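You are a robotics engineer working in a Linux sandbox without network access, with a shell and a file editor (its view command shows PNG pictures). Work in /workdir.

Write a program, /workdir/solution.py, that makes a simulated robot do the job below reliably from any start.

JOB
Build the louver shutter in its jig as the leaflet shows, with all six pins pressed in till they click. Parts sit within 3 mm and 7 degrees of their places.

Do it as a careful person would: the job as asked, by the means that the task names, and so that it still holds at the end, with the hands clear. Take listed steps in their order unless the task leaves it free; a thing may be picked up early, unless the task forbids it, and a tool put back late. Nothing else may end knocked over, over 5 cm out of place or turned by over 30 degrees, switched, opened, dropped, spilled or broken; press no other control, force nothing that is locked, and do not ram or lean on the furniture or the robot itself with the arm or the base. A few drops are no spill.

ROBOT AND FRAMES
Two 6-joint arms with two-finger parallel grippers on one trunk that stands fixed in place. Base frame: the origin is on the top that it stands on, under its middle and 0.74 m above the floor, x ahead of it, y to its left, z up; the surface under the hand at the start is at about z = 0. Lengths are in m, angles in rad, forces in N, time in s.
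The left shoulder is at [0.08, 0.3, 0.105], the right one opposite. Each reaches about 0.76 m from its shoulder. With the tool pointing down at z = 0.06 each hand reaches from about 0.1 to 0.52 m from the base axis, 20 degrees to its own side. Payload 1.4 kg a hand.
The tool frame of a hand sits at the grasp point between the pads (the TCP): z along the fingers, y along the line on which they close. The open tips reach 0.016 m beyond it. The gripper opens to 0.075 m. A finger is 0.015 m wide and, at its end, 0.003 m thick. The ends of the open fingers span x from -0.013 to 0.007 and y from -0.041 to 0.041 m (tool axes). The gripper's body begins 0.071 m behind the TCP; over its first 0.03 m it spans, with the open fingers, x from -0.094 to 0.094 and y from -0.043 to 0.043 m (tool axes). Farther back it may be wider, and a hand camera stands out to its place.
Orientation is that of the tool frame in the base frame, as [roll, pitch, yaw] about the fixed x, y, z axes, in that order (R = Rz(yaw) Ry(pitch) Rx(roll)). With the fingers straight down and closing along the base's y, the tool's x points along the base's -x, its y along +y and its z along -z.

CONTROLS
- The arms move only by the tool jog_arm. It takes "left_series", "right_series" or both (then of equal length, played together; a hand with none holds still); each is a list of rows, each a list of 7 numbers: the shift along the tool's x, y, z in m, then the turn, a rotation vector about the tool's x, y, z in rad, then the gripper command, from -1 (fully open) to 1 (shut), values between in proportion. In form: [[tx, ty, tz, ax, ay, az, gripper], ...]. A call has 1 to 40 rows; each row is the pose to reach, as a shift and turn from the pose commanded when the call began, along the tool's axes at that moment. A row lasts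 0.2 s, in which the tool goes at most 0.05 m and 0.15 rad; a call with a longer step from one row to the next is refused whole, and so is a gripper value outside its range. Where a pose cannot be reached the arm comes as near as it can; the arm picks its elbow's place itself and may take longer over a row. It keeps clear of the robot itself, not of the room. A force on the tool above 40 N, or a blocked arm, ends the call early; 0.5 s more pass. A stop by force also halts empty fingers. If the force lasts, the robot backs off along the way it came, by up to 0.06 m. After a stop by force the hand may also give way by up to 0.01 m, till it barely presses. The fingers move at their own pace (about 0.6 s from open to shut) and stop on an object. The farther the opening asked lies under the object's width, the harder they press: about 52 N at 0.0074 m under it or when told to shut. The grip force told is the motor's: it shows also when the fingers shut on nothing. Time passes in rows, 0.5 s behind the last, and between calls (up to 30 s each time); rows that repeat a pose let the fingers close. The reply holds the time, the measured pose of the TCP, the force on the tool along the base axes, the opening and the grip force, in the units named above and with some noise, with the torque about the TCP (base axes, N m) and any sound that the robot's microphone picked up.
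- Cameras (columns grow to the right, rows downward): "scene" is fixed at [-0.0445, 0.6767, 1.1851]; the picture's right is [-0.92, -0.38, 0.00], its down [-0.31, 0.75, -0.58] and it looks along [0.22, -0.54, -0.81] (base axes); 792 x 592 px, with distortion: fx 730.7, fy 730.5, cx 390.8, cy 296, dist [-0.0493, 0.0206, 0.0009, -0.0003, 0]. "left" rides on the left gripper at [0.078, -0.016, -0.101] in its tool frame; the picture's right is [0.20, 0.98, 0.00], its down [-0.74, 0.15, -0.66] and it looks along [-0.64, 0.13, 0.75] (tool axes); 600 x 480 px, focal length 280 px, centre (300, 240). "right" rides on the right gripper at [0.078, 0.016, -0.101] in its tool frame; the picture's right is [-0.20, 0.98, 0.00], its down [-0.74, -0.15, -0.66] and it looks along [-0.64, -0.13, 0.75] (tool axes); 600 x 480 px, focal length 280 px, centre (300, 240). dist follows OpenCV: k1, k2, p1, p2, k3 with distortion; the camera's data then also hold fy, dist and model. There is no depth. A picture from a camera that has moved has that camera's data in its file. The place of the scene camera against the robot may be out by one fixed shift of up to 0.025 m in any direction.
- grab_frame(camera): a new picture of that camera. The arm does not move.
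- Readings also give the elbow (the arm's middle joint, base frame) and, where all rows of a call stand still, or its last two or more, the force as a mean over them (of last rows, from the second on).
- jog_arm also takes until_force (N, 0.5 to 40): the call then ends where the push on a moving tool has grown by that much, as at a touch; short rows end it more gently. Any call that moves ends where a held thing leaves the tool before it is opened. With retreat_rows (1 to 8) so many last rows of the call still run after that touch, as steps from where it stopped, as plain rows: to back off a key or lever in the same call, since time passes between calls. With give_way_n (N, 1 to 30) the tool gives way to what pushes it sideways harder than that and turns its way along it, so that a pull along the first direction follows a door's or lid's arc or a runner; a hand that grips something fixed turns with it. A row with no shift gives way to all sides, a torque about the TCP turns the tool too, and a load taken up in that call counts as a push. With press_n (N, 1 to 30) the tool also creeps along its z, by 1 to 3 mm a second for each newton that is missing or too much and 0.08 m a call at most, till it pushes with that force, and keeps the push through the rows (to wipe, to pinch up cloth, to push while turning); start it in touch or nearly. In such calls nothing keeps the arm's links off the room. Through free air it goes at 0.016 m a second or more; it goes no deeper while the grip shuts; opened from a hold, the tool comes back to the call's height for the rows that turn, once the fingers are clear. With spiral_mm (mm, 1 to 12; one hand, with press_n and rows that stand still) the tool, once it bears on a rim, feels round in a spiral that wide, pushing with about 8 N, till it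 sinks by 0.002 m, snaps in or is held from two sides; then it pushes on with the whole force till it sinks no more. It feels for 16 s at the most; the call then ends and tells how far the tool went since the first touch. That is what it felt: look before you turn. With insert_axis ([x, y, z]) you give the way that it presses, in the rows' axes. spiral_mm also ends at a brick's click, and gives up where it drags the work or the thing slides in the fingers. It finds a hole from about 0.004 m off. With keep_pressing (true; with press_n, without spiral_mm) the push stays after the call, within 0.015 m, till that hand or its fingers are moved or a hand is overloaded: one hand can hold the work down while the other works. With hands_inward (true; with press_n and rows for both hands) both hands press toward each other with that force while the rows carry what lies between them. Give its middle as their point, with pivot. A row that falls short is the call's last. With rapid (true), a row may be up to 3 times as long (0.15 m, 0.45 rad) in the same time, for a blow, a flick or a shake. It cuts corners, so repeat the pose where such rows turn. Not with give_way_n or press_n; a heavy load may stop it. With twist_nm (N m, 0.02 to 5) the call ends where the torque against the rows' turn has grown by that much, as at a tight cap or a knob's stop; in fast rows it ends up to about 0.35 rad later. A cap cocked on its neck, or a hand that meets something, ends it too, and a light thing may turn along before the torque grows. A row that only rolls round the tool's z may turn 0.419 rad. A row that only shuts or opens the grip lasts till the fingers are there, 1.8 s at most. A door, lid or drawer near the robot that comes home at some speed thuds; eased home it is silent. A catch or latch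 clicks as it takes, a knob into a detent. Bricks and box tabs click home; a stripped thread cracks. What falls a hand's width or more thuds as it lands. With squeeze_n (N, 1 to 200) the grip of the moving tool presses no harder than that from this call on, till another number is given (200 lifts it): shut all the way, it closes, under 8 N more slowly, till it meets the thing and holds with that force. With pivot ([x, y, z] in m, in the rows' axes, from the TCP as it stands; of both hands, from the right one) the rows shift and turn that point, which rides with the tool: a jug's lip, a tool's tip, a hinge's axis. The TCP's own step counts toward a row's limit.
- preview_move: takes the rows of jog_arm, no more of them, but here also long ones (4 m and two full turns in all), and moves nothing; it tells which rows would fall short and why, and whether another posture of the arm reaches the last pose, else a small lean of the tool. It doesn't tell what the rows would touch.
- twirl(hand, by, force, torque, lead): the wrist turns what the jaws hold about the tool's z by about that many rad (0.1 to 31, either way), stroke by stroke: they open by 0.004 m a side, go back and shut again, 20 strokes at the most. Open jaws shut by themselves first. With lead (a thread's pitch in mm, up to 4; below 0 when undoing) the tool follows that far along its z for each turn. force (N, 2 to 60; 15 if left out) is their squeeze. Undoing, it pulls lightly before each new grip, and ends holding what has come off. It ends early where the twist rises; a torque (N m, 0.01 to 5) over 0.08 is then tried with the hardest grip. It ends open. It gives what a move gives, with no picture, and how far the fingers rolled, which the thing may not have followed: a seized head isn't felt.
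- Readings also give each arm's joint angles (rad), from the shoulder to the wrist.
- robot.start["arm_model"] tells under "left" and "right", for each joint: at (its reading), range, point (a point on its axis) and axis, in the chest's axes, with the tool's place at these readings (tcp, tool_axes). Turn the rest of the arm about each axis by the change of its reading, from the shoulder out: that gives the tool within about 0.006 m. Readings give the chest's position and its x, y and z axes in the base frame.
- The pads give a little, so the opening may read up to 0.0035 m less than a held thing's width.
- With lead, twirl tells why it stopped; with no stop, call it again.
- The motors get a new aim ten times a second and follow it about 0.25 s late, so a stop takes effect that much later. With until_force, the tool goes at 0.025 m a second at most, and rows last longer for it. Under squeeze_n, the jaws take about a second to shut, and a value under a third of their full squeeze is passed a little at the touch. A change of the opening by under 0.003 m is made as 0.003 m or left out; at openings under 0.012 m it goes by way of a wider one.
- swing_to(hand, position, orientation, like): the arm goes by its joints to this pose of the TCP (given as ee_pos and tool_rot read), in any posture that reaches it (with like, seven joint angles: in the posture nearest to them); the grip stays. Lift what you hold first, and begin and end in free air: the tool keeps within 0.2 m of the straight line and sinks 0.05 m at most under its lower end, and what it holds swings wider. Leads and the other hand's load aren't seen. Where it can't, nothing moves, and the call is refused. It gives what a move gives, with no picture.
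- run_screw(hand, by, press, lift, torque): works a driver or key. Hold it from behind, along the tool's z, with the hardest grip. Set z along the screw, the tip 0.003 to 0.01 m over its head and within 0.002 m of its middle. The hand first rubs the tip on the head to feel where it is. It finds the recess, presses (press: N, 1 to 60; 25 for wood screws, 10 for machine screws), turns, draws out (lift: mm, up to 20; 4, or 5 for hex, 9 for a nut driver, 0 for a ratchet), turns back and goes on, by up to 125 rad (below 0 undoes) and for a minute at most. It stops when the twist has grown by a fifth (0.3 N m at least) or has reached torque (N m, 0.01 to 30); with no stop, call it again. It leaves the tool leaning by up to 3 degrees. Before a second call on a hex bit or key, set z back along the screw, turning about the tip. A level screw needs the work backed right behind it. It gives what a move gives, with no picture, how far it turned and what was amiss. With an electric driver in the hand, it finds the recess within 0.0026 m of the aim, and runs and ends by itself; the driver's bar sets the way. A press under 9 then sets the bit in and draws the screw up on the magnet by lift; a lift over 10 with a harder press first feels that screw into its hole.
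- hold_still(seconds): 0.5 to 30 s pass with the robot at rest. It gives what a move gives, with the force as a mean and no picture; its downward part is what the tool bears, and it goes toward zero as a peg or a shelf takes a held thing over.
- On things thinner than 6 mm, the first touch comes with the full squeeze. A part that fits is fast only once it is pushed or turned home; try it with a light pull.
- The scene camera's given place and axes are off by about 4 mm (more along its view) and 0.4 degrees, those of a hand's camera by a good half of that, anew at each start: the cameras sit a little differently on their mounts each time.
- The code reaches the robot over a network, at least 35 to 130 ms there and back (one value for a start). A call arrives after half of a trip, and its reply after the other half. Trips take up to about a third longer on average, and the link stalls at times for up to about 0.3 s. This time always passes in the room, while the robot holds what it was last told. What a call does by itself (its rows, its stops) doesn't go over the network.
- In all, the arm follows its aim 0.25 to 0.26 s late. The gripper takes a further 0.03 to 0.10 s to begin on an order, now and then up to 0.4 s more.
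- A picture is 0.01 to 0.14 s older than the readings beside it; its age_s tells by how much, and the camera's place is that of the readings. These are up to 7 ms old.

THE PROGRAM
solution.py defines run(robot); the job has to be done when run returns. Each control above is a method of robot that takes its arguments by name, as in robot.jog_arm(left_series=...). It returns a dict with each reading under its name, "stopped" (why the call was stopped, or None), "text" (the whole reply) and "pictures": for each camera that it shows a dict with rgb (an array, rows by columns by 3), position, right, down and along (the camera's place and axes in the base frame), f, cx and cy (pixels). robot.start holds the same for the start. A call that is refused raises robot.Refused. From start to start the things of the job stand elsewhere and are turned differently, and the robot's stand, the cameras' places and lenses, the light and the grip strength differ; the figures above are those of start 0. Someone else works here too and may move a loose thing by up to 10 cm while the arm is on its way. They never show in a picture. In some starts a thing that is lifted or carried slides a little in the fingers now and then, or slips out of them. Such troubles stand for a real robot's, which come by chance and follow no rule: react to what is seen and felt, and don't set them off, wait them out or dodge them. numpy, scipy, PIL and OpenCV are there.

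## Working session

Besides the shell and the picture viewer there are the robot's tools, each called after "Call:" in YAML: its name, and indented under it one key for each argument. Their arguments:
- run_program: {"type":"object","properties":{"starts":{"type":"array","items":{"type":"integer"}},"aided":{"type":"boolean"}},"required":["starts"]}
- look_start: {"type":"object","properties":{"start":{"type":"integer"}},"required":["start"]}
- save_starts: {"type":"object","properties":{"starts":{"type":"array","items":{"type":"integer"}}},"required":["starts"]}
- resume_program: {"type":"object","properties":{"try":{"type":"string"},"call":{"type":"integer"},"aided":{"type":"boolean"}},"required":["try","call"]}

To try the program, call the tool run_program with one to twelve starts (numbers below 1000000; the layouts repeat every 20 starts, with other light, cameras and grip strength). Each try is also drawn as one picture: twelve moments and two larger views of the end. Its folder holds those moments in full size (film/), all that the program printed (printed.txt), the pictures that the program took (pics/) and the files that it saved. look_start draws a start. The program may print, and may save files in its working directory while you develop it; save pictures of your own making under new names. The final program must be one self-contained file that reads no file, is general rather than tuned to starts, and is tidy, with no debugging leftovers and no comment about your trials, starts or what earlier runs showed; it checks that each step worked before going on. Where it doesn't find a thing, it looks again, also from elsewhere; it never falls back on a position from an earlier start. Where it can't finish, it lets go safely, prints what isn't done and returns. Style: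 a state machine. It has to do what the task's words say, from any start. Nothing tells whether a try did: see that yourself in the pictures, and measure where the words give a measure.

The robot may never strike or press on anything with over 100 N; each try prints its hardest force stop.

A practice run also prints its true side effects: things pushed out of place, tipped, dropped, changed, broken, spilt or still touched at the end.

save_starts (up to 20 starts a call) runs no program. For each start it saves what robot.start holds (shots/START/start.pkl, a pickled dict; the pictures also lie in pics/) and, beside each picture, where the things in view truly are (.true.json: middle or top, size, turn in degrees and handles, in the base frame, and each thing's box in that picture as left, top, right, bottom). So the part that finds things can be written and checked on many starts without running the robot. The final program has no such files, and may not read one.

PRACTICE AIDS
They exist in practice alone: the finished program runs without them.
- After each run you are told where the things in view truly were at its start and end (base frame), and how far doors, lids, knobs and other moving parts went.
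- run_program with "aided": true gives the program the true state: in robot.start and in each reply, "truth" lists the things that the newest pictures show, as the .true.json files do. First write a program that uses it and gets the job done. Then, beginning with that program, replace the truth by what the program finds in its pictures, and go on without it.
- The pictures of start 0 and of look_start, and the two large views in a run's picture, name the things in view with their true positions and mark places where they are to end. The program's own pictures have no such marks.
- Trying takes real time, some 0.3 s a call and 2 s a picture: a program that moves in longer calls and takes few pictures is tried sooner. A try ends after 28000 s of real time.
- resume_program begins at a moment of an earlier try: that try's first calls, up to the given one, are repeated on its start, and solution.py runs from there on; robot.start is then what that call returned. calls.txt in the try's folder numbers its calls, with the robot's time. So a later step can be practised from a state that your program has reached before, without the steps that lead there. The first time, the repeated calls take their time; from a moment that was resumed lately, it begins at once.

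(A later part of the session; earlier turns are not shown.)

```bash
cd /workdir; cat src/c_vision.py
```

```text
# ---------------------------------------------------------------- pictures

class View:
    """A picture with the pose of its camera and the mask of what the own hand hides."""

    def __init__(self, picture, camera, hidden=None):
        self.rgb = picture["rgb"].astype(np.float32)
        self.focal, self.centre = picture["f"], np.array([picture["cx"], picture["cy"]])
        self.size = np.array(self.rgb.shape[1::-1])
        self.camera, self.oriented = camera, False
        self.hidden = np.zeros(self.rgb.shape[:2], bool) if hidden is None else hidden

    @property
    def eye(self):
        return self.camera[:3, 3]

    def project(self, points):
        q = (np.asarray(points) - self.eye) @ self.camera[:3, :3]
        return q[..., :2] / np.maximum(q[..., 2:], 1e-3) * self.focal + self.centre

    def rays(self, pixels):
        q = (np.asarray(pixels) - self.centre) / self.focal
        return unit(np.concatenate([q, np.ones_like(q[..., :1])], -1) @ self.camera[:3, :3].T)

    def on_level(self, pixels, height):
        rays = self.rays(pixels)
        return self.eye + rays * (height - self.eye[2]) / np.minimum(rays[..., 2:], -1e-3)

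    def shows(self, pixels, border=4):
        inside = np.all((pixels >= border) & (pixels < self.size - 1 - border), axis=-1)
        cells = np.clip(pixels + 0.5, 0, self.size - 1).astype(int)
        return inside & ~self.hidden[cells[..., 1], cells[..., 0]]

    def sample(self, image, pixels):
        grid = np.asarray(pixels, np.float32)
        return cv2.remap(image, grid[..., 0], grid[..., 1], cv2.INTER_LINEAR, borderMode=cv2.BORDER_REPLICATE)

    def motion_of(self, points, normals, pivot):
        """Pixels that points travel along picture normals for a shift, and a turn about pivot."""
        q = (points - self.eye) @ self.camera[:3, :3]
        slope = np.c_[normals, -np.sum(normals * q[:, :2], 1) / q[:, 2]] * self.focal / q[:, 2:]
        slope = slope @ self.camera[:3, :3].T
        return np.c_[slope, np.cross(points - pivot, slope)]


def crossing(low, high, rate):
    a, b = low[:, None] * rate, high[:, None] * rate
    return np.minimum(a, b).max(0), np.maximum(a, b).min(0)


def cast(eye, rays, bodies):
    """Range and material of what each ray meets first; the table is behind everything."""
    reach = np.where(rays[:, 2] < -1e-3, -eye[2] / np.minimum(rays[:, 2], -1e-3), 9.0)
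    material = np.full(len(rays), GREY)
    for body in bodies:
        origin = (eye - body.pose[:3, 3]) @ body.pose[:3, :3]
        local = rays @ body.pose[:3, :3]
        rate = (1 / np.where(np.abs(local) < 1e-9, 1e-9, local)).T
        boxes = body.shape.boxes - origin
        enter, leave = crossing(boxes.min((0, 1)), boxes.max((0, 1)), rate)
        near = np.flatnonzero((enter < leave) & (leave > 0) & (enter < reach))
        rate = rate[:, near]
        for low, high in boxes if len(near) else ():
            enter, leave = crossing(low, high, rate)
            hit = (enter < leave) & (enter > 0) & (enter < reach[near])
            reach[near[hit]], material[near[hit]] = enter[hit], body.shape.material
    return reach, material


class Outline:
    """Edge points that a view should show: where, which way is across, and what changes there.

    bluer and brighter tell the sign of the change along the normal (0: not known); where either
    is set, any change will do. The few points on a plank's ends are worth more than the rest."""

    def __init__(self, view, points, directions, inward):
        self.points, self.pixels = points, view.project(points)
        along = unit(view.project(points + 1e-4 * directions) - self.pixels)
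        self.normals = np.c_[-along[:, 1], along[:, 0]]
        side = np.sum((view.project(points + 1e-4 * inward) - self.pixels) * self.normals, 1)
        self.normals[side > 0] *= -1
        self.bluer, self.brighter = np.zeros(len(points)), -np.ones(len(points))
        self.either, self.worth = np.zeros(len(points), bool), np.ones(len(points))

    def keep(self, chosen):
        for name, value in vars(self).items():
            setattr(self, name, value[chosen])
        return self


def outline_of(view, bodies, scene):
    """The edges of the bodies that the scene and the hand leave in sight."""
    rows = np.concatenate([np.concatenate([apply(b.pose, b.shape.edges[:, :1]), b.shape.edges[:, 1:4] @ b.pose[:3, :3].T,
                                           b.shape.edges[:, 4:]], 1) for b in bodies])
    own, rounding = np.repeat([(b.shape.material, b.shape.rounding) for b in bodies], [len(b.shape.edges) for b in bodies], 0).T
    points, directions, first, second, extras = rows.transpose(1, 0, 2)
    sight = unit(view.eye - points)
    facing = np.c_[np.sum(first * sight, 1), np.sum(second * sight, 1)]
    pixels = view.project(points)
    spacing = np.linalg.norm(view.project(points + extras[:, 2:] * directions) - pixels, axis=1)
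    stride = np.ceil(np.where(extras[:, 2] < 2 * MM, 1.5, 4) / np.maximum(spacing, 0.1))
    chosen = np.flatnonzero((facing.max(1) > np.where(own == CREAM, 0.03, 0.1)) & view.shows(pixels) & (extras[:, 1] % stride == 0) & (spacing > 0.7))
    points, directions, first, second, extras, facing, own = (
        a[chosen] for a in (points, directions, first, second, extras, facing, own))
    crease = facing.min(1) > 0
    swap = np.where(crease, second[:, 2] > first[:, 2], facing[:, 1] > facing[:, 0]) & (extras[:, 0] == 0)
    face, other = np.where(swap[:, None], second, first), np.where(swap[:, None], first, second)
    across = unit(np.cross(directions, sight[chosen]))
    bulge = np.where(crease[:, None], unit(first + second), across * np.sign(np.sum(across * (first + second), 1, keepdims=True)))
    points = points + (rounding[chosen] * (extras[:, 0] == 0))[:, None] * (bulge - first - second)
    line = Outline(view, points, directions, -other)
    probes = np.concatenate([line.pixels + step * line.normals for step in (0, -2, 2)])
    reach, material = (a.reshape(3, -1) for a in cast(view.eye, view.rays(probes), scene))
    distance = np.linalg.norm(points - view.eye, axis=1)
    clear = (reach[0] > distance - 2.5 * MM) & ((material[1] == own) | (reach[1] > distance + 3 * MM))
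    clear &= (reach[2] > distance - 10 * MM) | (material[2] == own)
    line.bluer = np.where(crease | (extras[:, 0] > 0), 0, np.sign(material[2] - own))
    lit = face[:, 2] - np.where(crease, other[:, 2], 0) > 0.3
    pale = (own == CREAM) & (material[2] == GREY)
    line.bluer[pale] = 0
    line.brighter = np.where((line.bluer == 0) | (own == CREAM), -1.0, 0.0)
    if bodies[0].aloft:
        line.either = (~crease | (np.abs(directions @ bodies[0].pose[:3, 0]) < 0.5)) & ((material[2] == own) | (material[2] == GREY) | (reach[2] > 0.35) | crease)
        lit &= face[:, 2] > 0.85
    if not bodies[0].fixed:
        line.worth[np.abs(directions @ bodies[0].pose[:3, 0]) < 0.5] = 3 if bodies[0].shape is SLAT else 1.5
    covered = (extras[:, 0] > 0) & (material[2] == CREAM) & (own != CREAM)
    covered |= clearance(points + 2 * MM * (face - other), [body for body in scene if body.kind == "strip"]) < 0
    return line.keep(clear & ~covered & ((line.bluer != 0) | lit | (pale & ~crease) | line.either))


def silhouette_of(view, body, scene):
    """The outer contour of a turned part, as far as it is in sight."""
    hulls = [apply(body.pose, hull) for hull in body.shape.hulls]
    flat = [view.project(hull).astype(np.float32) for hull in hulls]
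    orders = [cv2.convexHull(pixels, returnPoints=False)[:, 0] for pixels in flat]
    rows = []
    for k, (hull, pixels, order) in enumerate(zip(hulls, flat, orders)):
        loop, other = np.r_[order, order[0]], flat[1 - k][orders[1 - k]]
        run = np.r_[0, np.cumsum(np.linalg.norm(np.diff(pixels[loop], axis=0), axis=1))]
        stops = np.linspace(0, run[-1], int(np.clip(run[-1] / 2, 12, 60)), endpoint=False)
        here, ahead, behind = (np.transpose([np.interp(stops + step, run, c, period=run[-1]) for c in hull[loop].T]) for step in (0, 1, -1))
        outside = [cv2.pointPolygonTest(other, tuple(pixel), True) < -1 for pixel in view.project(here)]
        rows.append(np.stack([here, unit(ahead - behind), unit(hull.mean(0) - here)], 1)[outside])
    line = Outline(view, *np.concatenate(rows).transpose(1, 0, 2))
    probes = np.concatenate([line.pixels, line.pixels + 2 * line.normals])
    reach, material = (a.reshape(2, -1) for a in cast(view.eye, view.rays(probes), scene))
    line.bluer = np.sign(material[1] - CREAM)
    line.either = body.aloft & ((material[1] == CREAM) | (reach[1] > 0.35))
    return line.keep(view.shows(line.pixels) & (reach[0] > np.linalg.norm(line.points - view.eye, axis=1) - 3 * MM))


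def edge_peaks(view, line, reach):
    """Strength and exact place of every fitting edge within reach across each outline point."""
    steps = np.arange(-reach - 2, reach + 3)
    across = line.pixels[:, None] + steps[:, None] * line.normals[:, None]
    along = np.c_[line.normals[:, 1], -line.normals[:, 0]][:, None]
    colour = sum(view.sample(view.rgb, across + s * along) for s in (-1.2, 0, 1.2)) / 3
    change = colour[:, 2:] - colour[:, :-2]
    size = np.linalg.norm(change, axis=2)
    tone = np.log(colour + 8)
    tone = tone[:, 2:] - tone[:, :-2]
    blue, bright = tone[..., 2] - tone[..., 0], tone.mean(2)
    fits = np.maximum(1.5 * blue * line.bluer[:, None], bright * line.brighter[:, None])
    fits[line.either] = np.maximum(1.5 * np.abs(blue), np.abs(bright))[line.either] - 0.01
    before, here, after = size[:, :-2], size[:, 1:-1], size[:, 2:]
    fits = np.maximum(fits[:, 1:-1] - 0.025, 0)
    strength = fits / (fits + 0.08) * (here >= before) * (here > after) * view.shows(across[:, 2:-2], 1)
    return strength, steps[2:-2] + 0.5 * (before - after) / np.minimum(before - 2 * here + after, -1e-6)


def best_guess(strength, motion, covariance, start, random):
    """The motion within the covariance that brings most outline points onto edges."""
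    reach = strength.shape[1] // 2
    some = random.permutation(len(strength))[:350]
    root = np.linalg.cholesky(covariance + 1e-14 * np.eye(6))
    slopes = motion[some] @ root
    width = np.sqrt(np.mean(np.sum(slopes ** 2, 1)))
    best = np.linalg.solve(root, start)[None]
    scale = 1.3
    while True:
        blur = max(0.3 * width * scale, 0.9)
        table = maximum_filter1d(strength[some], 1 + 2 * int(blur / 2), axis=1)
        table = np.minimum(gaussian_filter1d(table, blur, axis=1) * 2.5 * blur / (1 + 2 * int(blur / 2)), 1)
        table = np.pad(table, ((0, 0), (1, 1)))
        trials = np.concatenate([best, best[random.integers(len(best), size=2500)] + scale * random.normal(size=(2500, 6))])
        cells = np.clip(np.rint(trials @ slopes.T) + reach + 1, 0, 2 * reach + 2).astype(int)
        score = table[np.arange(len(some)), cells].mean(1) - 0.004 * np.sum(trials ** 2, 1)
        best = trials[np.argsort(-score)[:25]]
        if width * scale < 1.5:
            return root @ best[0]
        scale *= 0.55


def settle_on(strength, offsets, motion, covariance, bias, delta):
    """Robust least squares from a guess; gives the motion, its information and the points' weights."""
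    prior = np.linalg.inv(covariance)
    rows = np.arange(len(strength))
    for width in (2.0, 1.5, 1.0, 0.8, 0.8):
        liking = strength * np.exp(-0.5 * ((offsets - (motion @ delta)[:, None]) / (1.5 * width)) ** 2)
        chosen = liking.argmax(1)
        found = offsets[rows, chosen]
        weight = strength[rows, chosen] / (1 + ((found - motion @ delta) / width) ** 2) ** 2
        information = motion.T @ (motion * weight[:, None])
        delta = np.linalg.solve(information + prior, motion.T @ (weight * found) - prior @ bias)
    return delta, information, weight


class Match:
    """Result of laying an outline on a picture."""

    def __init__(self, motion=None, information=None, weight=np.zeros(0), line=None):
        self.motion = np.eye(4) if motion is None else motion
        self.information = np.zeros((6, 6)) if information is None else information
        self.weight, self.line = weight, line
        self.count = int(np.sum(weight > 0.15))
        self.share = self.count / max(len(weight), 1)
        self.merit = -np.inf if line is None else line.worth @ (np.minimum(weight / 0.25, 2) - 1)


def align(view, trace, covariance, pivot):
    """The rigid motion that brings an outline onto the picture; trace(motion) draws the outline."""
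    random = np.random.default_rng(0)
    total, match = np.zeros(6), Match()
    for stage in range(3):
        line = trace(about(pivot, total))
        if len(line.points) < 6:
            return Match()
        motion = view.motion_of(line.points, line.normals, pivot + total[:3])
        width = np.percentile(np.sqrt(np.sum(motion @ covariance * motion, 1)), 85)
        searching = stage == 0 or stage == 1 and width > 8
        reach = int(np.clip(3 * width / (1 + 3 * stage), 5, 70)) if searching else 4
        strength, offsets = edge_peaks(view, line, reach)
        delta = best_guess(strength, motion, covariance / (1 + 15 * stage), np.zeros(6), random) if searching else np.zeros(6)
        delta, information, weight = settle_on(strength, offsets, motion, covariance, total, delta)
        total = np.r_[total[:3] + delta[:3], turn_of(turn(delta[3:]) @ turn(total[3:]))]
        match = Match(about(pivot, total), information, weight, line)
    return match


def moved(bodies, motion):
    copies = [copy(body) for body in bodies]
    for body in copies:
        body.pose = motion @ body.pose
    return copies


def locate_camera(view, landmarks, others, carried, covariance):
    """Corrects the view's camera by the landmarks; what is carried rides with the camera."""
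    start, eye = view.camera, view.eye.copy()

    def trace(motion):
        view.camera = inverse(motion) @ start
        line = outline_of(view, landmarks, landmarks + others + moved(carried, inverse(motion)))
        line.points = apply(motion, line.points)
        view.camera = start
        return line

    match = align(view, trace, covariance, eye)
    view.camera = inverse(match.motion) @ start
    return match


def locate_body(view, body, others, covariance, pivot=None):
    """Finds a body near its believed pose; the match's motion takes it to where it is."""
    def search(start, covariance):
        def trace(motion):
            shown = moved([body], motion @ start)
            return silhouette_of(view, shown[0], others) if body.shape.hulls else outline_of(view, shown, shown + others)

        match = align(view, trace, covariance, apply(start, body.pose[:3, 3] if pivot is None else pivot))
        match.motion = match.motion @ start
        return match

    length = np.r_[body.pose[:3, 0], 0, 0, 0]
    doubt = np.sqrt(length @ covariance @ length)
    if body.shape.hulls or doubt < 3 * MM:
        return search(np.eye(4), covariance)
    # Long edges look alike all along, so places along a plank's length are tried one by one.
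    lead = covariance @ length / doubt
    covariance = covariance - np.outer(lead, lead) + np.outer(length, length) * (2.5 * MM) ** 2
    steps = np.linspace(-2.2, 2.2, 1 + 2 * int(np.ceil(2.2 * doubt / 0.006)))
    matches = [search(pose(step * doubt * length[:3]), covariance) for step in steps]
    return matches[np.argmax([match.merit - step ** 2 for match, step in zip(matches, steps)])]


def locate_mount(picture, nominal, opening):
    """Pose of a hand's camera in the tool frame, from the outline of the open fingers."""
    view = View(picture, nominal)
    rows = []
    for side in SIDES:
        corners = FINGER_OUTLINE * (1, side, 1) + side * opening / MM / 2 * Y
        core = np.array([0, side * (opening / MM / 2 + 3), -20])
        for a, b in zip(corners, corners[1:]):
            count = max(int(np.linalg.norm(b - a) / 2), 2)
            rows += [(p * MM, unit(b - a), unit(core - p)) for p in np.linspace(a, b, count + 2)[1:-1]]
    points, directions, inward = np.array(rows).transpose(1, 0, 2)

    def trace(motion):
        line = Outline(view, apply(motion, points), directions, inward)
        line.brighter[:] = 1
        return line

    match = align(view, trace, spread(2.5, 0.2), view.eye)
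    return inverse(match.motion) @ nominal, match


def blueness(rgb):
    return np.log((rgb[..., 2] + 8) / (rgb[..., 0] + 8))


def jig_guesses(view, bodies, count=4):
    """The likeliest poses of the jig in the view's frame, by the pattern of its colours from above."""
    cell, half, level = 8 * MM, 100, 25 * MM
    grid = (np.indices((2 * half, 2 * half)).reshape(2, -1).T - half) * cell
    material = cast(30 * Z, unit(np.c_[grid, np.full(len(grid), -30.0)]), bodies)[1]
    plan = np.array([-0.8, -0.1, 0, 0.7], np.float32)[material].reshape(2 * half, -1)
    plan = cv2.GaussianBlur(plan, None, 1.2)
    pixels = np.array(list(product(range(8, view.size[0], 14), range(8, view.size[1], 14))), float)
    ground = view.on_level(pixels, level)[:, :2]
    near = view.shows(pixels) & (np.linalg.norm(ground - view.eye[:2], axis=1) < 0.3)
    seen = blueness(view.sample(cv2.blur(view.rgb, (5, 5)), pixels[None, near])[0])
    seen, ground = unit(seen - seen.mean()), ground[near]
    origins = np.array(list(product(np.arange(0.18, 0.4, 0.01), np.arange(-0.25, 0.25, 0.01))))
    guesses = []
    for yaw in np.arange(-24, 25, 4) * DEG:
        cells = np.rint((ground - origins[:, None]) @ turn(yaw * Z)[:2, :2] / cell).astype(int) + half
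        expected = plan[tuple(np.clip(cells, 0, 2 * half - 1).transpose(2, 0, 1))]
        scores = unit(expected - expected.mean(1, keepdims=True)) @ seen
        guesses += [(scores[k], pose((*origins[k], 0), turn(yaw * Z))) for k in np.argsort(-scores)[:40]]
    distinct = []
    for _, guess in sorted(guesses, key=lambda g: -g[0]):
        if all(np.linalg.norm(gap(guess, other) * (1, 1, 1, 0.2, 0.2, 0.2)) > 0.025 for other in distinct):
            distinct.append(guess)
    return distinct[:count]


def support(places, bodies):
    """Height of the top surface at each of the places."""
    rays = unit(np.c_[places, np.full(len(places), -30.0)])
    return 30 + rays[:, 2] * cast(30 * Z, rays, bodies)[0]


def depths(stack, points, bodies):
    """How far under the top surface the points lie at each of the poses."""
    world = apply_each(stack, points)
    cells, index = np.unique(np.rint(world[..., :2] / 0.003).reshape(-1, 2) @ (1, 1j), return_inverse=True)
    return support(0.003 * np.c_[cells.real, cells.imag], bodies)[index].reshape(world.shape[:2]) - world[..., 2]


def strange_pixels(view, bodies, material):
    """A picture at a third of the size: 1 where a material shows that the bodies don't account for, -1 where another does."""
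    pixels = 3.0 * np.indices(view.size // 3).T
    rays = view.rays(pixels)
    reach, expected = (a.reshape(pixels.shape[:2]) for a in cast(view.eye, rays.reshape(-1, 3), bodies))
    shown = view.shows(pixels) & (reach < 0.36) & (view.eye[2] + reach * rays[..., 2] < 0.05)
    colour = view.sample(cv2.blur(view.rgb, (3, 3)), pixels)
    tint, light = blueness(colour), np.log(colour[..., 1] + 8)
    alike = np.abs(tint - np.median((tint - TINTS[expected])[shown]) - TINTS[material]) < 0.22
    table = shown & (expected == GREY)
    if material == CREAM and table.any():
        alike &= ~table | (light > np.median(light[table]) + 0.12)
    return (np.where(alike, expected != material, -1) * shown).astype(np.float32)


def plank_guesses(view, shape, bodies):
    """For each way that a plank may lie, the pose in which it best covers what is strange in a picture."""
    strange, points = strange_pixels(view, bodies, shape.material), shape.filling
    spots = view.on_level(3.0 * np.argwhere(cv2.erode(strange, np.ones((2, 2))) > 0)[:, ::-1], 0.03)[:, :2]
    guesses = []
    for roll in (0, 90, 45, 135) if len(spots) > 20 else ():
        trials = np.c_[RANDOM.choice(spots, 1500), RANDOM.uniform(0, 2 * np.pi, 1500)]
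        for size in (1, 0.5, 0.25, 0.12, 0):
            stack = poses(trials * (1, 1, 0), turns(Z, trials[:, 2]) @ turn(roll * DEG * X))
            stack[:, 2, 3] = depths(stack, points, bodies).reshape(len(stack), 2, -1).max(2).mean(1)
            inside = apply_each(stack, points * (1, 0.85, 0.85))
            aside = 0.04 * np.cross(Z, stack[:, None, :3, 0])
            on, left, right = (cv2.remap(strange, view.project(inside + k * aside).astype(np.float32) / 3, None, cv2.INTER_LINEAR)
                               for k in (0, 1, -1))
            score = np.mean(np.maximum(on, -0.4) - np.maximum(np.maximum(left, right), 0), 1)
            best = trials[np.argsort(-score)[:20]]
            nudges = size * RANDOM.normal(size=(25, 20, 3, 1)) * np.array([[0.4 * points[-1, 0]], [0.008], [0.12]])
            trials = np.concatenate([best, *(best + (turns(Z, best[:, 2]) @ nudges)[..., 0])])
        guesses += [stack[score.argmax()]] if score.max() > 0.08 else []
    return guesses


def lying(head, heading):
    """A pin on its side with the middle of its head at a point and its tip toward a heading."""
    R = turn(heading * Z) @ turn(-90 * DEG * Y)
    return pose(head - 5 * MM * R[:, 2], R)


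def round_spots(view, bodies, count):
    """Where on the things in view something of the size and colour of a pin's head seems to lie."""
    grid = np.indices((190, 190)).reshape(2, -1).T * 3 * MM - 0.285 + view.eye[:2]
    pixels = view.project(np.c_[grid, np.full(len(grid), 0.02)])
    grid = grid[view.shows(pixels)]
    heads = np.c_[grid, support(grid, bodies) + 7.5 * MM]
    ranges = np.linalg.norm(heads - view.eye, axis=1)
    reach, material = cast(view.eye, unit(heads - view.eye), bodies)
    heads, material = (a[(reach > ranges) & (ranges < 0.34) & (heads[:, 2] < 0.06)] for a in (heads, material))
    sight = unit(heads - view.eye)
    across = unit(np.cross(sight, Z + 0.01 * X))[:, None]
    angles = np.arange(12)[:, None] * np.pi / 6
    ring = across * np.cos(angles) + np.cross(sight[:, None], across) * np.sin(angles)
    tone = np.log(cv2.GaussianBlur(view.rgb, None, 1.0) + 8)
    inner, outer = (view.project(heads[:, None] + radius * MM * ring) for radius in (4, 10.5))
    change = view.sample(tone, outer) - view.sample(tone, inner)
    bluer = (change[..., 2] - change[..., 0]) * np.sign(material - CREAM)[:, None]
    contrast = np.clip(bluer / 0.25, -0.5, 1) + np.clip(-change[..., 1] / 0.35, -0.5, 1)
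    score = np.sort(contrast * view.shows(outer), axis=1)[:, 1:7].mean(1)
    spots = []
    for k in np.argsort(-score)[:1500]:
        if score[k] > 0.35 and len(spots) < count and all(np.linalg.norm(heads[k] - spot) > 11 * MM for spot in spots):
            spots.append(heads[k])
    return spots


SMALL_SHIFTS = np.array(list(product(np.arange(-3.5, 3.6, 0.5), repeat=2))) * MM


def fit_pin(view, head, bodies):
    """The pose of a pin that lies near a spot, and the share of its contour that the picture bears out."""
    tried = []
    for heading in np.arange(0, 360, 20) * DEG:
        line = silhouette_of(view, Body("pin", PIN, lying(head, heading)), bodies)
        if len(line.points) > 25:
            strength = edge_peaks(view, line, 10)[0]
            strength = np.maximum(strength, 0.7 * maximum_filter1d(strength, 3, axis=1))
            cells = np.rint(SMALL_SHIFTS @ view.motion_of(line.points, line.normals, head)[:, :2].T).astype(int)
            score = strength[np.arange(len(strength)), np.clip(cells + 10, 0, 20)].mean(1)
            tried.append((score.max(), lying(head + np.r_[SMALL_SHIFTS[score.argmax()], 0], heading)))
    best = 0.0, None
    for _, guess in sorted(tried, key=lambda t: -t[0])[:2]:
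        match = locate_body(view, Body("pin", PIN, guess), bodies, spread((1, 1, 0.5), (3, 3, 8)), head)
        if match.share > best[0]:
            best = match.share, match.motion @ guess
    return best
```

```bash
cd /workdir; cat src/d_chain.py src/e_arm.py
```

```text
# ---------------------------------------------------------------- kinematics

def turned(axis, angles, vectors):
    return (turns(axis, angles) @ np.asarray(vectors)[..., None])[..., 0]


def angle_about(axis, u, v):
    return np.arctan2(np.cross(u, v) @ axis, np.sum(u * v, -1) - (u @ axis) * (v @ axis))


class Chain:
    """An arm of a yaw joint, three parallel pitch joints, a wrist yaw and a roll, in the base frame."""

    # Distances that the camera, the middle of the hand and the wrist have to keep.
    FROM_UPPER_ARM, FROM_MAST = np.array([0.068, 0.12, 0.068]), np.array([0.065, 0.11, 0.075])

    def __init__(self, model, chest, camera):
        self.balls = np.array([camera + (0.005, 0, -0.014), (-0.015, 0, -0.057), (0, 0, -0.18)])
        joints = [k for k, (low, high) in enumerate(model["range"]) if high > low]
        self.home, self.limits = np.array(model["at"])[joints], np.array(model["range"])[joints]
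        self.points = apply(chest, np.array(model["point"])[joints])
        self.axes = unit(np.array(model["axis"])[joints] @ chest[:3, :3].T)
        self.tool = chest @ pose(model["tcp"], Rotation.from_matrix(np.transpose(model["tool_axes"])).as_matrix())
        self.upper = self.points[2] - self.points[1]
        self.wrist = self.points[5] + self.axes[5] * ((self.points[4] - self.points[5]) @ self.axes[5])

    def forward(self, q):
        """The tool's pose, and the points and axes of the joints."""
        T, points, axes = np.eye(4), [], []
        for point, axis, angle in zip(self.points, self.axes, q - self.home):
            points.append(apply(T, point))
            axes.append(T[:3, :3] @ axis)
            T = T @ about(point, np.r_[0, 0, 0, angle * axis])
        return T @ self.tool, np.array(points), np.array(axes)

    def solve(self, T):
        """Joint angles for one pose or a stack of them, and how far the arm is from being stretched out."""
        p, a, n = self.points, self.axes, self.axes[1]
        G = T @ inverse(self.tool)
        wrist = G[..., :3, :3] @ self.wrist + G[..., :3, 3] - p[0]
        yaw = angle_about(a[0], self.wrist - p[0], wrist)
        wrist, R = turned(a[0], -yaw, wrist) + p[0], turns(a[0], -yaw) @ G[..., :3, :3]
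        pitch = angle_about(n, np.cross(n, a[5]), np.cross(n, R @ a[5]))
        span = wrist + turned(n, pitch, p[3] - self.wrist) - p[1]
        upper, fore = self.upper, p[3] - p[2]
        cosine = (np.sum(span ** 2, -1) - upper @ upper - fore @ fore) / (2 * np.linalg.norm(upper) * np.linalg.norm(fore))
        elbow = np.arccos(np.clip(cosine, -1, 1)) - angle_about(n, upper, fore)
        shoulder = angle_about(n, upper + turned(n, elbow, fore), span)
        R = turns(n, -pitch) @ R
        swivel = angle_about(a[4], a[5], R @ a[5])
        roll = angle_about(a[5], a[4], turned(a[4], -swivel, R @ a[4]))
        q = self.home + np.stack([yaw, shoulder, elbow, pitch - shoulder - elbow, swivel, roll], -1)
        middle = self.limits.mean(1)
        q = (q - middle + np.pi) % (2 * np.pi) - np.pi + middle
        return q, 4 * (0.985 - np.abs(cosine))

    def margin(self, q):
        """How far the joints are from their limits and, a centimetre counting as 0.1, the hand from the robot's body."""
        balls, room = apply(self.tool, self.balls), []
        for k in range(5, -1, -1):
            balls = turned(self.axes[k], (q - self.home)[..., k, None], balls - self.points[k]) + self.points[k]
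            if k == 2:
                along = np.clip((balls - self.points[1]) @ self.upper / (self.upper @ self.upper), 0, 1)
                room.append(np.linalg.norm(balls - self.points[1] - along[..., None] * self.upper, axis=-1) - self.FROM_UPPER_ARM)
        room.append(np.linalg.norm(balls[..., :2], axis=-1) - self.FROM_MAST)
        return np.concatenate([q - self.limits[:, 0], self.limits[:, 1] - q, 10 * room[0], 10 * room[1]], -1).min(-1)


class Calibration:
    """A Kalman filter for where an arm stands and how its tool truly lies against its readings.

    The state holds six values each for: the stand, the tool on its flange, the joints' offsets,
    their sag under the hand's weight, and their slack, which is new after every move."""

    SLACK = np.array([2.3, 0.6, 0.6, 0.8, 0.8, 0.8]) * 1e-3

    def __init__(self, chain, stand, q):
        self.chain, self.stand, self.q = chain, stand, q
        self.state, self.shunned = np.zeros(30), []
        deviation = np.r_[0.05, 0.05, 0.005, 0.009, 0.009, 0.04, np.repeat([0.0006, 0.002, 0.005, 0.05, 0.02, 0.06], 3), self.SLACK]
        self.covariance = np.diag(deviation ** 2)

    def follow(self, q, strained=False):
        self.q = q
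        self.state[24:] = self.covariance[24:] = self.covariance[:, 24:] = 0
        self.covariance[24:, 24:] = np.diag((self.SLACK + 0.008 * strained) ** 2)

    @property
    def base(self):
        return about(np.zeros(3), self.state[:6]) @ self.stand

    @property
    def flange(self):
        return about(np.zeros(3), self.state[6:12])

    def levers(self, q):
        tool, points, axes = self.chain.forward(q)
        return np.sum(axes * np.cross(apply(tool, (-0.04, 0, -0.11)) - points, -Z), 1)

    def errors(self, q):
        return self.state[12:18] + self.state[18:24] * self.levers(q)

    def tool_at(self, q):
        return self.base @ self.chain.forward(q + self.errors(q))[0] @ self.flange

    def tool(self):
        return self.tool_at(self.q + self.state[24:])

    def readings_for(self, T):
        """The joint readings at which the tool truly has pose T."""
        true = self.chain.solve(inverse(self.base) @ T @ inverse(self.flange))[0]
        return true - self.errors(true - self.state[12:18])

    def posture(self, T):
        """For a pose, or each of a stack: the joints' readings, roughly, and the margin with which it is reached."""
        true, stretch = self.chain.solve(inverse(self.base) @ T @ inverse(self.flange))
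        q = true - self.errors(self.q)
        return q, np.minimum(stretch, self.chain.margin(q))

    def margin(self, T):
        return self.posture(T)[1]

    def ease(self, T):
        """Like the margin, but below zero near a limit, never over 0.35, and less for a twisted wrist."""
        q, margin = self.posture(T)
        for shunned in self.shunned:
            margin = np.minimum(margin, np.abs(q - shunned).max(-1) - 0.15)
        return np.minimum(margin - 0.05, 0.35) * (1 - 0.1 * np.abs(q[..., 5]))

    def slopes(self, pivot):
        tool, points, axes = self.chain.forward(self.q + self.errors(self.q))
        tool, points, axes = self.base @ tool, apply(self.base, points), axes @ self.base[:3, :3].T

        def turning(points, axes):
            return np.c_[np.cross(axes, pivot - points), axes].T

        def free(T):
            return np.c_[np.r_[T[:3, :3], np.zeros((3, 3))], turning(T[:3, 3], T[:3, :3].T)]

        joints = turning(points, axes)
        return np.c_[free(np.eye(4)), free(tool), joints, joints * self.levers(self.q), joints]

    def doubt(self, pivot):
        slopes = self.slopes(pivot)
        return slopes @ self.covariance @ slopes.T

    def learn(self, mount, camera, information, play=0):
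        """Takes in the pose of the hand's camera as a picture gave it."""
        noise = np.linalg.inv(information + np.linalg.inv(spread(50, 20))) + spread(0.12, 0.035) + play
        prior = self.state.copy()
        for _ in range(3):
            believed = self.tool() @ mount
            slopes = self.slopes(believed[:3, 3])
            gain = self.covariance @ slopes.T @ np.linalg.inv(slopes @ self.covariance @ slopes.T + noise)
            self.state = prior + gain @ (gap(believed, camera) + slopes @ (self.state - prior))
        self.covariance -= gain @ slopes @ self.covariance
        self.covariance = (self.covariance + self.covariance.T) / 2


# ---------------------------------------------------------------- the arms

class Trouble(Exception):
    """A step did not work out; the state machine decides what to try next."""


class Missing(Trouble):
    """A part is not where it was taken to be."""

    def __init__(self, part):
        super().__init__(f"a {part.kind} is not where it was")
        self.part = part


def read_pose(reply, side):
    return pose(reply[side + "_ee_pos"], Rotation.from_euler("xyz", reply[side + "_tool_rot"]).as_matrix())


def camera_pose(picture):
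    axes = np.c_[picture["right"], picture["down"], picture["along"]]
    return pose(picture["position"], Rotation.from_matrix(axes).as_matrix())


class Arm:
    """Moves one hand to true poses in the jig's frame, allowing for its joints' errors and friction."""

    STICTION = np.array([4, 7, 7, 14, 13, 11]) * 1e-3       # how far a command may lead a joint that stands still
    SIGNS = np.array(list(product(SIDES, repeat=6)))

    def __init__(self, robot, side, scene):
        start = robot.start
        self.robot, self.side, self.scene = robot, side, scene
        self.aim = read_pose(start, side)                   # the pose last commanded
        self.mount = inverse(self.aim) @ camera_pose(start["pictures"][side])
        self.chain = Chain(start["arm_model"][side], pose(start["chest position"], np.transpose(start["chest axes"])), self.mount[:3, 3])
        self.model = Calibration(self.chain, np.eye(4), self.chain.solve(self.aim)[0])
        self.bias = np.zeros(6)
        self.asked = self.opening = start[side + "_opening"]
        self.reply, self.heard = start, ""
        self.held, self.in_hand, self.grip = None, np.eye(4), None
        self.play = 1.0                                     # how unsure the held part's place in the fingers is
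        self.failures = []                                  # poses at which a pick came to nothing
        self.hand = Body("hand", hand_shape(75), pose(Z))
        scene.append(self.hand)

    @property
    def tool(self):
        return self.model.tool()

    @property
    def others(self):
        return [body for body in self.scene if body not in (self.held, self.hand)]

    @property
    def force(self):
        return np.linalg.norm(self.reply[self.side + "_wrist_force"])

    def reaches(self, T, margin=0.02):
        return self.model.margin(T) > margin

    def take_reading(self, reply, strained=False):
        self.reply, self.opening = reply, reply[self.side + "_opening"]
        self.heard += str(reply.get("heard", ""))
        self.model.follow(self.chain.solve(read_pose(reply, self.side))[0], strained)
        self.carry()

    def carry(self):
        self.hand.pose, self.hand.shape = self.tool, hand_shape(round(self.opening / MM))
        if self.held is not None:
            self.held.pose, self.held.aloft = self.tool @ self.in_hand, True

    def hold(self, body, in_hand):
        self.held, self.in_hand = body, in_hand
        self.carry()

    def jog(self, aims, strained=False, **options):
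        """Sends commanded poses as rows, with more rows in between where a step is too long."""
        grip = float(np.clip(1 - 2 * self.asked / FULL_OPENING, -1, 1))
        steps = []
        for before, aim in zip([self.aim] + aims, aims):
            size = gap(before, aim)
            count = int(max(np.linalg.norm(size[:3]) / 0.045, np.linalg.norm(size[3:]) / 0.14)) + 1
            steps += [between(before, aim, (k + 1) / count) for k in range(count)]
        for first in range(0, len(steps), 40):
            moves = [inverse(self.aim) @ aim for aim in steps[first:first + 40]]
            rows = [[*map(float, move[:3, 3]), *map(float, turn_of(move[:3, :3])), grip] for move in moves]
            reply = self.robot.jog_arm(**{self.side + "_series": rows}, **options)
            self.aim = steps[first + len(rows) - 1]
            self.take_reading(reply, strained)
            if reply["stopped"]:
                self.aim = read_pose(reply, self.side)
                self.take_reading(self.robot.hold_still(seconds=0.8), strained)
            if self.held is not None and self.opening < self.grip.width - 4 * MM:
                part, self.held = self.held, None
                raise Missing(part)
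            if reply["stopped"]:
                return False
            if "out of reach" in reply["text"]:
                self.anchor()
                return first + 40 >= len(steps)
        return True

    def anchor(self):
        """Commands the pose that the tool has, so that it is known again what the rows count from."""
        self.aim = read_pose(self.reply, self.side)
        position, orientation, joints = (self.reply[self.side + name] for name in ("_ee_pos", "_tool_rot", "_joint angles"))
        self.take_reading(self.robot.swing_to(hand=self.side, position=position, orientation=orientation, like=joints))

    def follow(self, path, tremor=(), **options):
        """Takes the joints along a path. A tremor, which hardly moves the tool, frees them from their friction."""
        path = np.array(path) + self.bias
        if len(tremor):
            tool, points, axes = self.chain.forward(path[-1])
            patterns = self.SIGNS * self.STICTION
            quietest = np.linalg.norm(patterns @ np.cross(axes, tool[:3, 3] - points), axis=1).argmin()
            path += np.outer(tremor * (-1) ** np.arange(len(path)), patterns[quietest])
        return self.jog([self.chain.forward(q)[0] for q in path], **options)

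    def line(self, goals, step):
        """The joints' path along straight lines as far as it is in reach, and whether all of it is."""
        steps = [self.tool]
        for goal in goals:
            before = steps[-1]
            size = gap(before, goal)
            count = int(max(np.linalg.norm(size[:3]), 0.1 * np.linalg.norm(size[3:])) / step) + 1
            steps += [between(before, goal, (k + 1) / count) for k in range(count)]
        margin = self.model.margin(np.array(steps))
        reached = np.cumprod(margin[1:] > min(margin[0], 0) - 0.02).sum()
        return [self.model.readings_for(T) for T in steps[1:reached + 1]], reached == len(steps) - 1

    def slide(self, goal, step=0.006):
        """Moves briskly in a straight line toward the goal, as far as the arm reaches."""
        path = self.line([goal], step)[0]
        return bool(path) and self.follow(path)

    def creep(self, *goals, step=0.002, tremor=2.0, **options):
        """Moves slowly and exactly through the goals, with a tremor that dies away at the last."""
        path, whole = self.line(goals, step)
        if not whole:
            raise Trouble("a straight move is out of reach")
        return self.follow(path + path[-1:] * 11, np.r_[np.full(len(path), tremor), np.linspace(tremor, 0, 12)[1:]], **options)

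    def settle(self, goal, tolerance=1.2 * MM, step=0.004):
        """Creeps to a pose in free air until the readings say that it is reached, and learns how the arm droops."""
        for _ in range(4):
            if not self.creep(goal, step=step, tremor=2.4):
                raise Trouble("the arm was stopped")
            miss = gap(self.tool, goal)
            self.bias += 0.3 * np.clip(self.model.readings_for(goal) - self.model.q, -0.006, 0.006)
            if np.linalg.norm(miss[:3]) + 0.04 * np.linalg.norm(miss[3:]) < tolerance:
                return
            self.make_sure_of(goal, 0.007)

    def outer_points(self):
        points = hand_points(round(max(self.opening, self.asked) / MM))
        if self.held is not None:
            points = np.concatenate([points, apply(self.in_hand, self.held.shape.points)])
        return points

    def way_to(self, goal):
        """A path of the joints through free air: straight, or with the shoulder raised, or bent at random."""
        start, end = self.model.q, self.model.readings_for(goal)
        count = int(max(np.linalg.norm(gap(self.tool, goal)[:3]) / 0.025, np.abs(end - start).max() / 0.1)) + 3
        points, others = self.outer_points(), self.others
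        bends = [-lift * np.eye(6)[1] for lift in np.arange(0, 0.5, 0.05)]
        bends += [RANDOM.normal((0, -0.15, 0, 0, 0, 0), size * np.array([1, 1, 1, 1, 1, 2])) for size in np.linspace(0.1, 0.4, 150)]
        for k, bend in enumerate(bends):
            phase = np.linspace(0, np.pi, count + 1 + int(np.abs(bend).max() / 0.04))
            path = start + np.outer((1 - np.cos(phase)) / 2, end - start) + np.outer(np.minimum(1.6 * np.sin(phase), 1), bend)
            margin = self.chain.margin(path)
            if margin.min() < min(margin[0], margin[-1], 0) - 0.03:
                continue
            steps = np.array([self.model.tool_at(q) for q in path])
            room = clearance(apply_each(steps, points), others).min(1)
            slopes = [room[end] + 0.2 * np.linalg.norm(steps[:, :3, 3] - steps[end, :3, 3], axis=1) for end in (0, -1)]
            if np.all(room > np.minimum(np.minimum(*slopes), 0.025 if k < 60 else 0.014) - 0.002):
                return path[1:]
        raise Trouble("there is no free way")

    def travel(self, goal):
        if not self.reaches(goal, 0):
            raise Trouble("a pose is out of reach")
        if not self.follow(self.way_to(goal)):
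            raise Trouble("the arm was stopped on its way")
        self.make_sure_of(goal, 0.02)

    def make_sure_of(self, goal, tolerance):
        """Where the robot keeps the hand from a pose, that posture is shunned from now on."""
        if np.linalg.norm(gap(self.tool, goal)[:3]) > tolerance:
            self.model.shunned.append(self.model.readings_for(goal))
            raise Trouble("the arm falls short")

    def open_to(self, opening):
        self.asked = opening
        self.jog([self.aim] * 3)

    def let_go(self, opening):
        if self.held is not None:
            self.held.aloft, self.held = False, None
        self.open_to(opening)

    def withdraw(self, distance):
        self.slide(self.tool @ pose(distance * self.grip.away))

    def rise(self, distance):
        self.slide(shifted(self.tool, distance * Z), step=0.005)

    @contextmanager
    def backing_off(self, distance):
        """Whatever goes wrong at close quarters, the hand first leaves the way it came."""
        try:
            yield
        except Trouble:
            self.withdraw(distance)
            raise

    def park(self):
        spot = np.array([-0.02, 0.43 if self.side == "left" else -0.43, 0.14])
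        outward = spot - apply(self.model.base, self.chain.points[0])
        goal = pose(spot, upright(np.arctan2(outward[1], outward[0]), 0.12))
        if np.linalg.norm(gap(self.tool, goal)[:3]) > 0.03:
            self.travel(goal)

    def view_of(self, picture):
        view = View(picture, self.mount)
        view.hidden = hand_mask(view, self.opening)
        view.camera = self.tool @ self.mount
        return view

    def picture(self):
        return self.robot.grab_frame(camera=self.side)["pictures"][self.side]

    def snap(self):
        return self.view_of(self.picture())

    def orient(self, view, landmarks, play, widen=1.0):
        """Corrects the arm's calibration by the landmarks as the view shows them; tells whether it did."""
        rest = [body for body in self.others if body not in landmarks]
        doubt = widen * (2 * self.model.doubt(view.eye) + spread(0.5, 0.15) + play)
        match = locate_camera(view, landmarks, rest, [] if self.held is None else [self.held], doubt)
        good = match.count >= 30 and match.share > 0.55
        if good:
            self.model.learn(self.mount, view.camera, match.information, play)
            self.carry()
        view.camera = self.tool @ self.mount
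        return good

    def look(self, frame=None):
        """Takes a picture and orients the arm by the jig, or by the frame, which has some play in it."""
        view = self.snap()
        landmarks, play = ([body for body in self.scene if body.fixed], 0) if frame is None else ([frame], FRAME_PLAY)
        view.oriented = self.orient(view, landmarks, play) or self.orient(view, landmarks, play, 10)
        return view

    def find_jig(self, picture):
        """Calibrates the camera on the fingers and finds the jig without knowing where it stands."""
        mount, match = locate_mount(picture, self.mount, self.opening)
        if match.share < 0.75:
            return False
        self.mount = mount
        view = self.view_of(picture)
        camera = view.camera = self.chain.forward(self.model.q)[0] @ mount
        shown = [body for body in self.scene if len(body.shape.edges)]
        tried = []
        for guess in jig_guesses(view, shown):
            view.camera = inverse(guess) @ camera
            match = locate_camera(view, shown, [], [], spread(12, 2.5))
            tried.append((match.count * match.share, match, view.camera, guess))
        _, match, camera, guess = max(tried, key=lambda t: t[0])
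        if match.count < 200 or match.share < 0.7:
            return False
        self.model = Calibration(self.chain, pose(-guess[:3, 3]), self.model.q)
        self.model.learn(mount, camera, match.information)
        self.carry()
        return True
```

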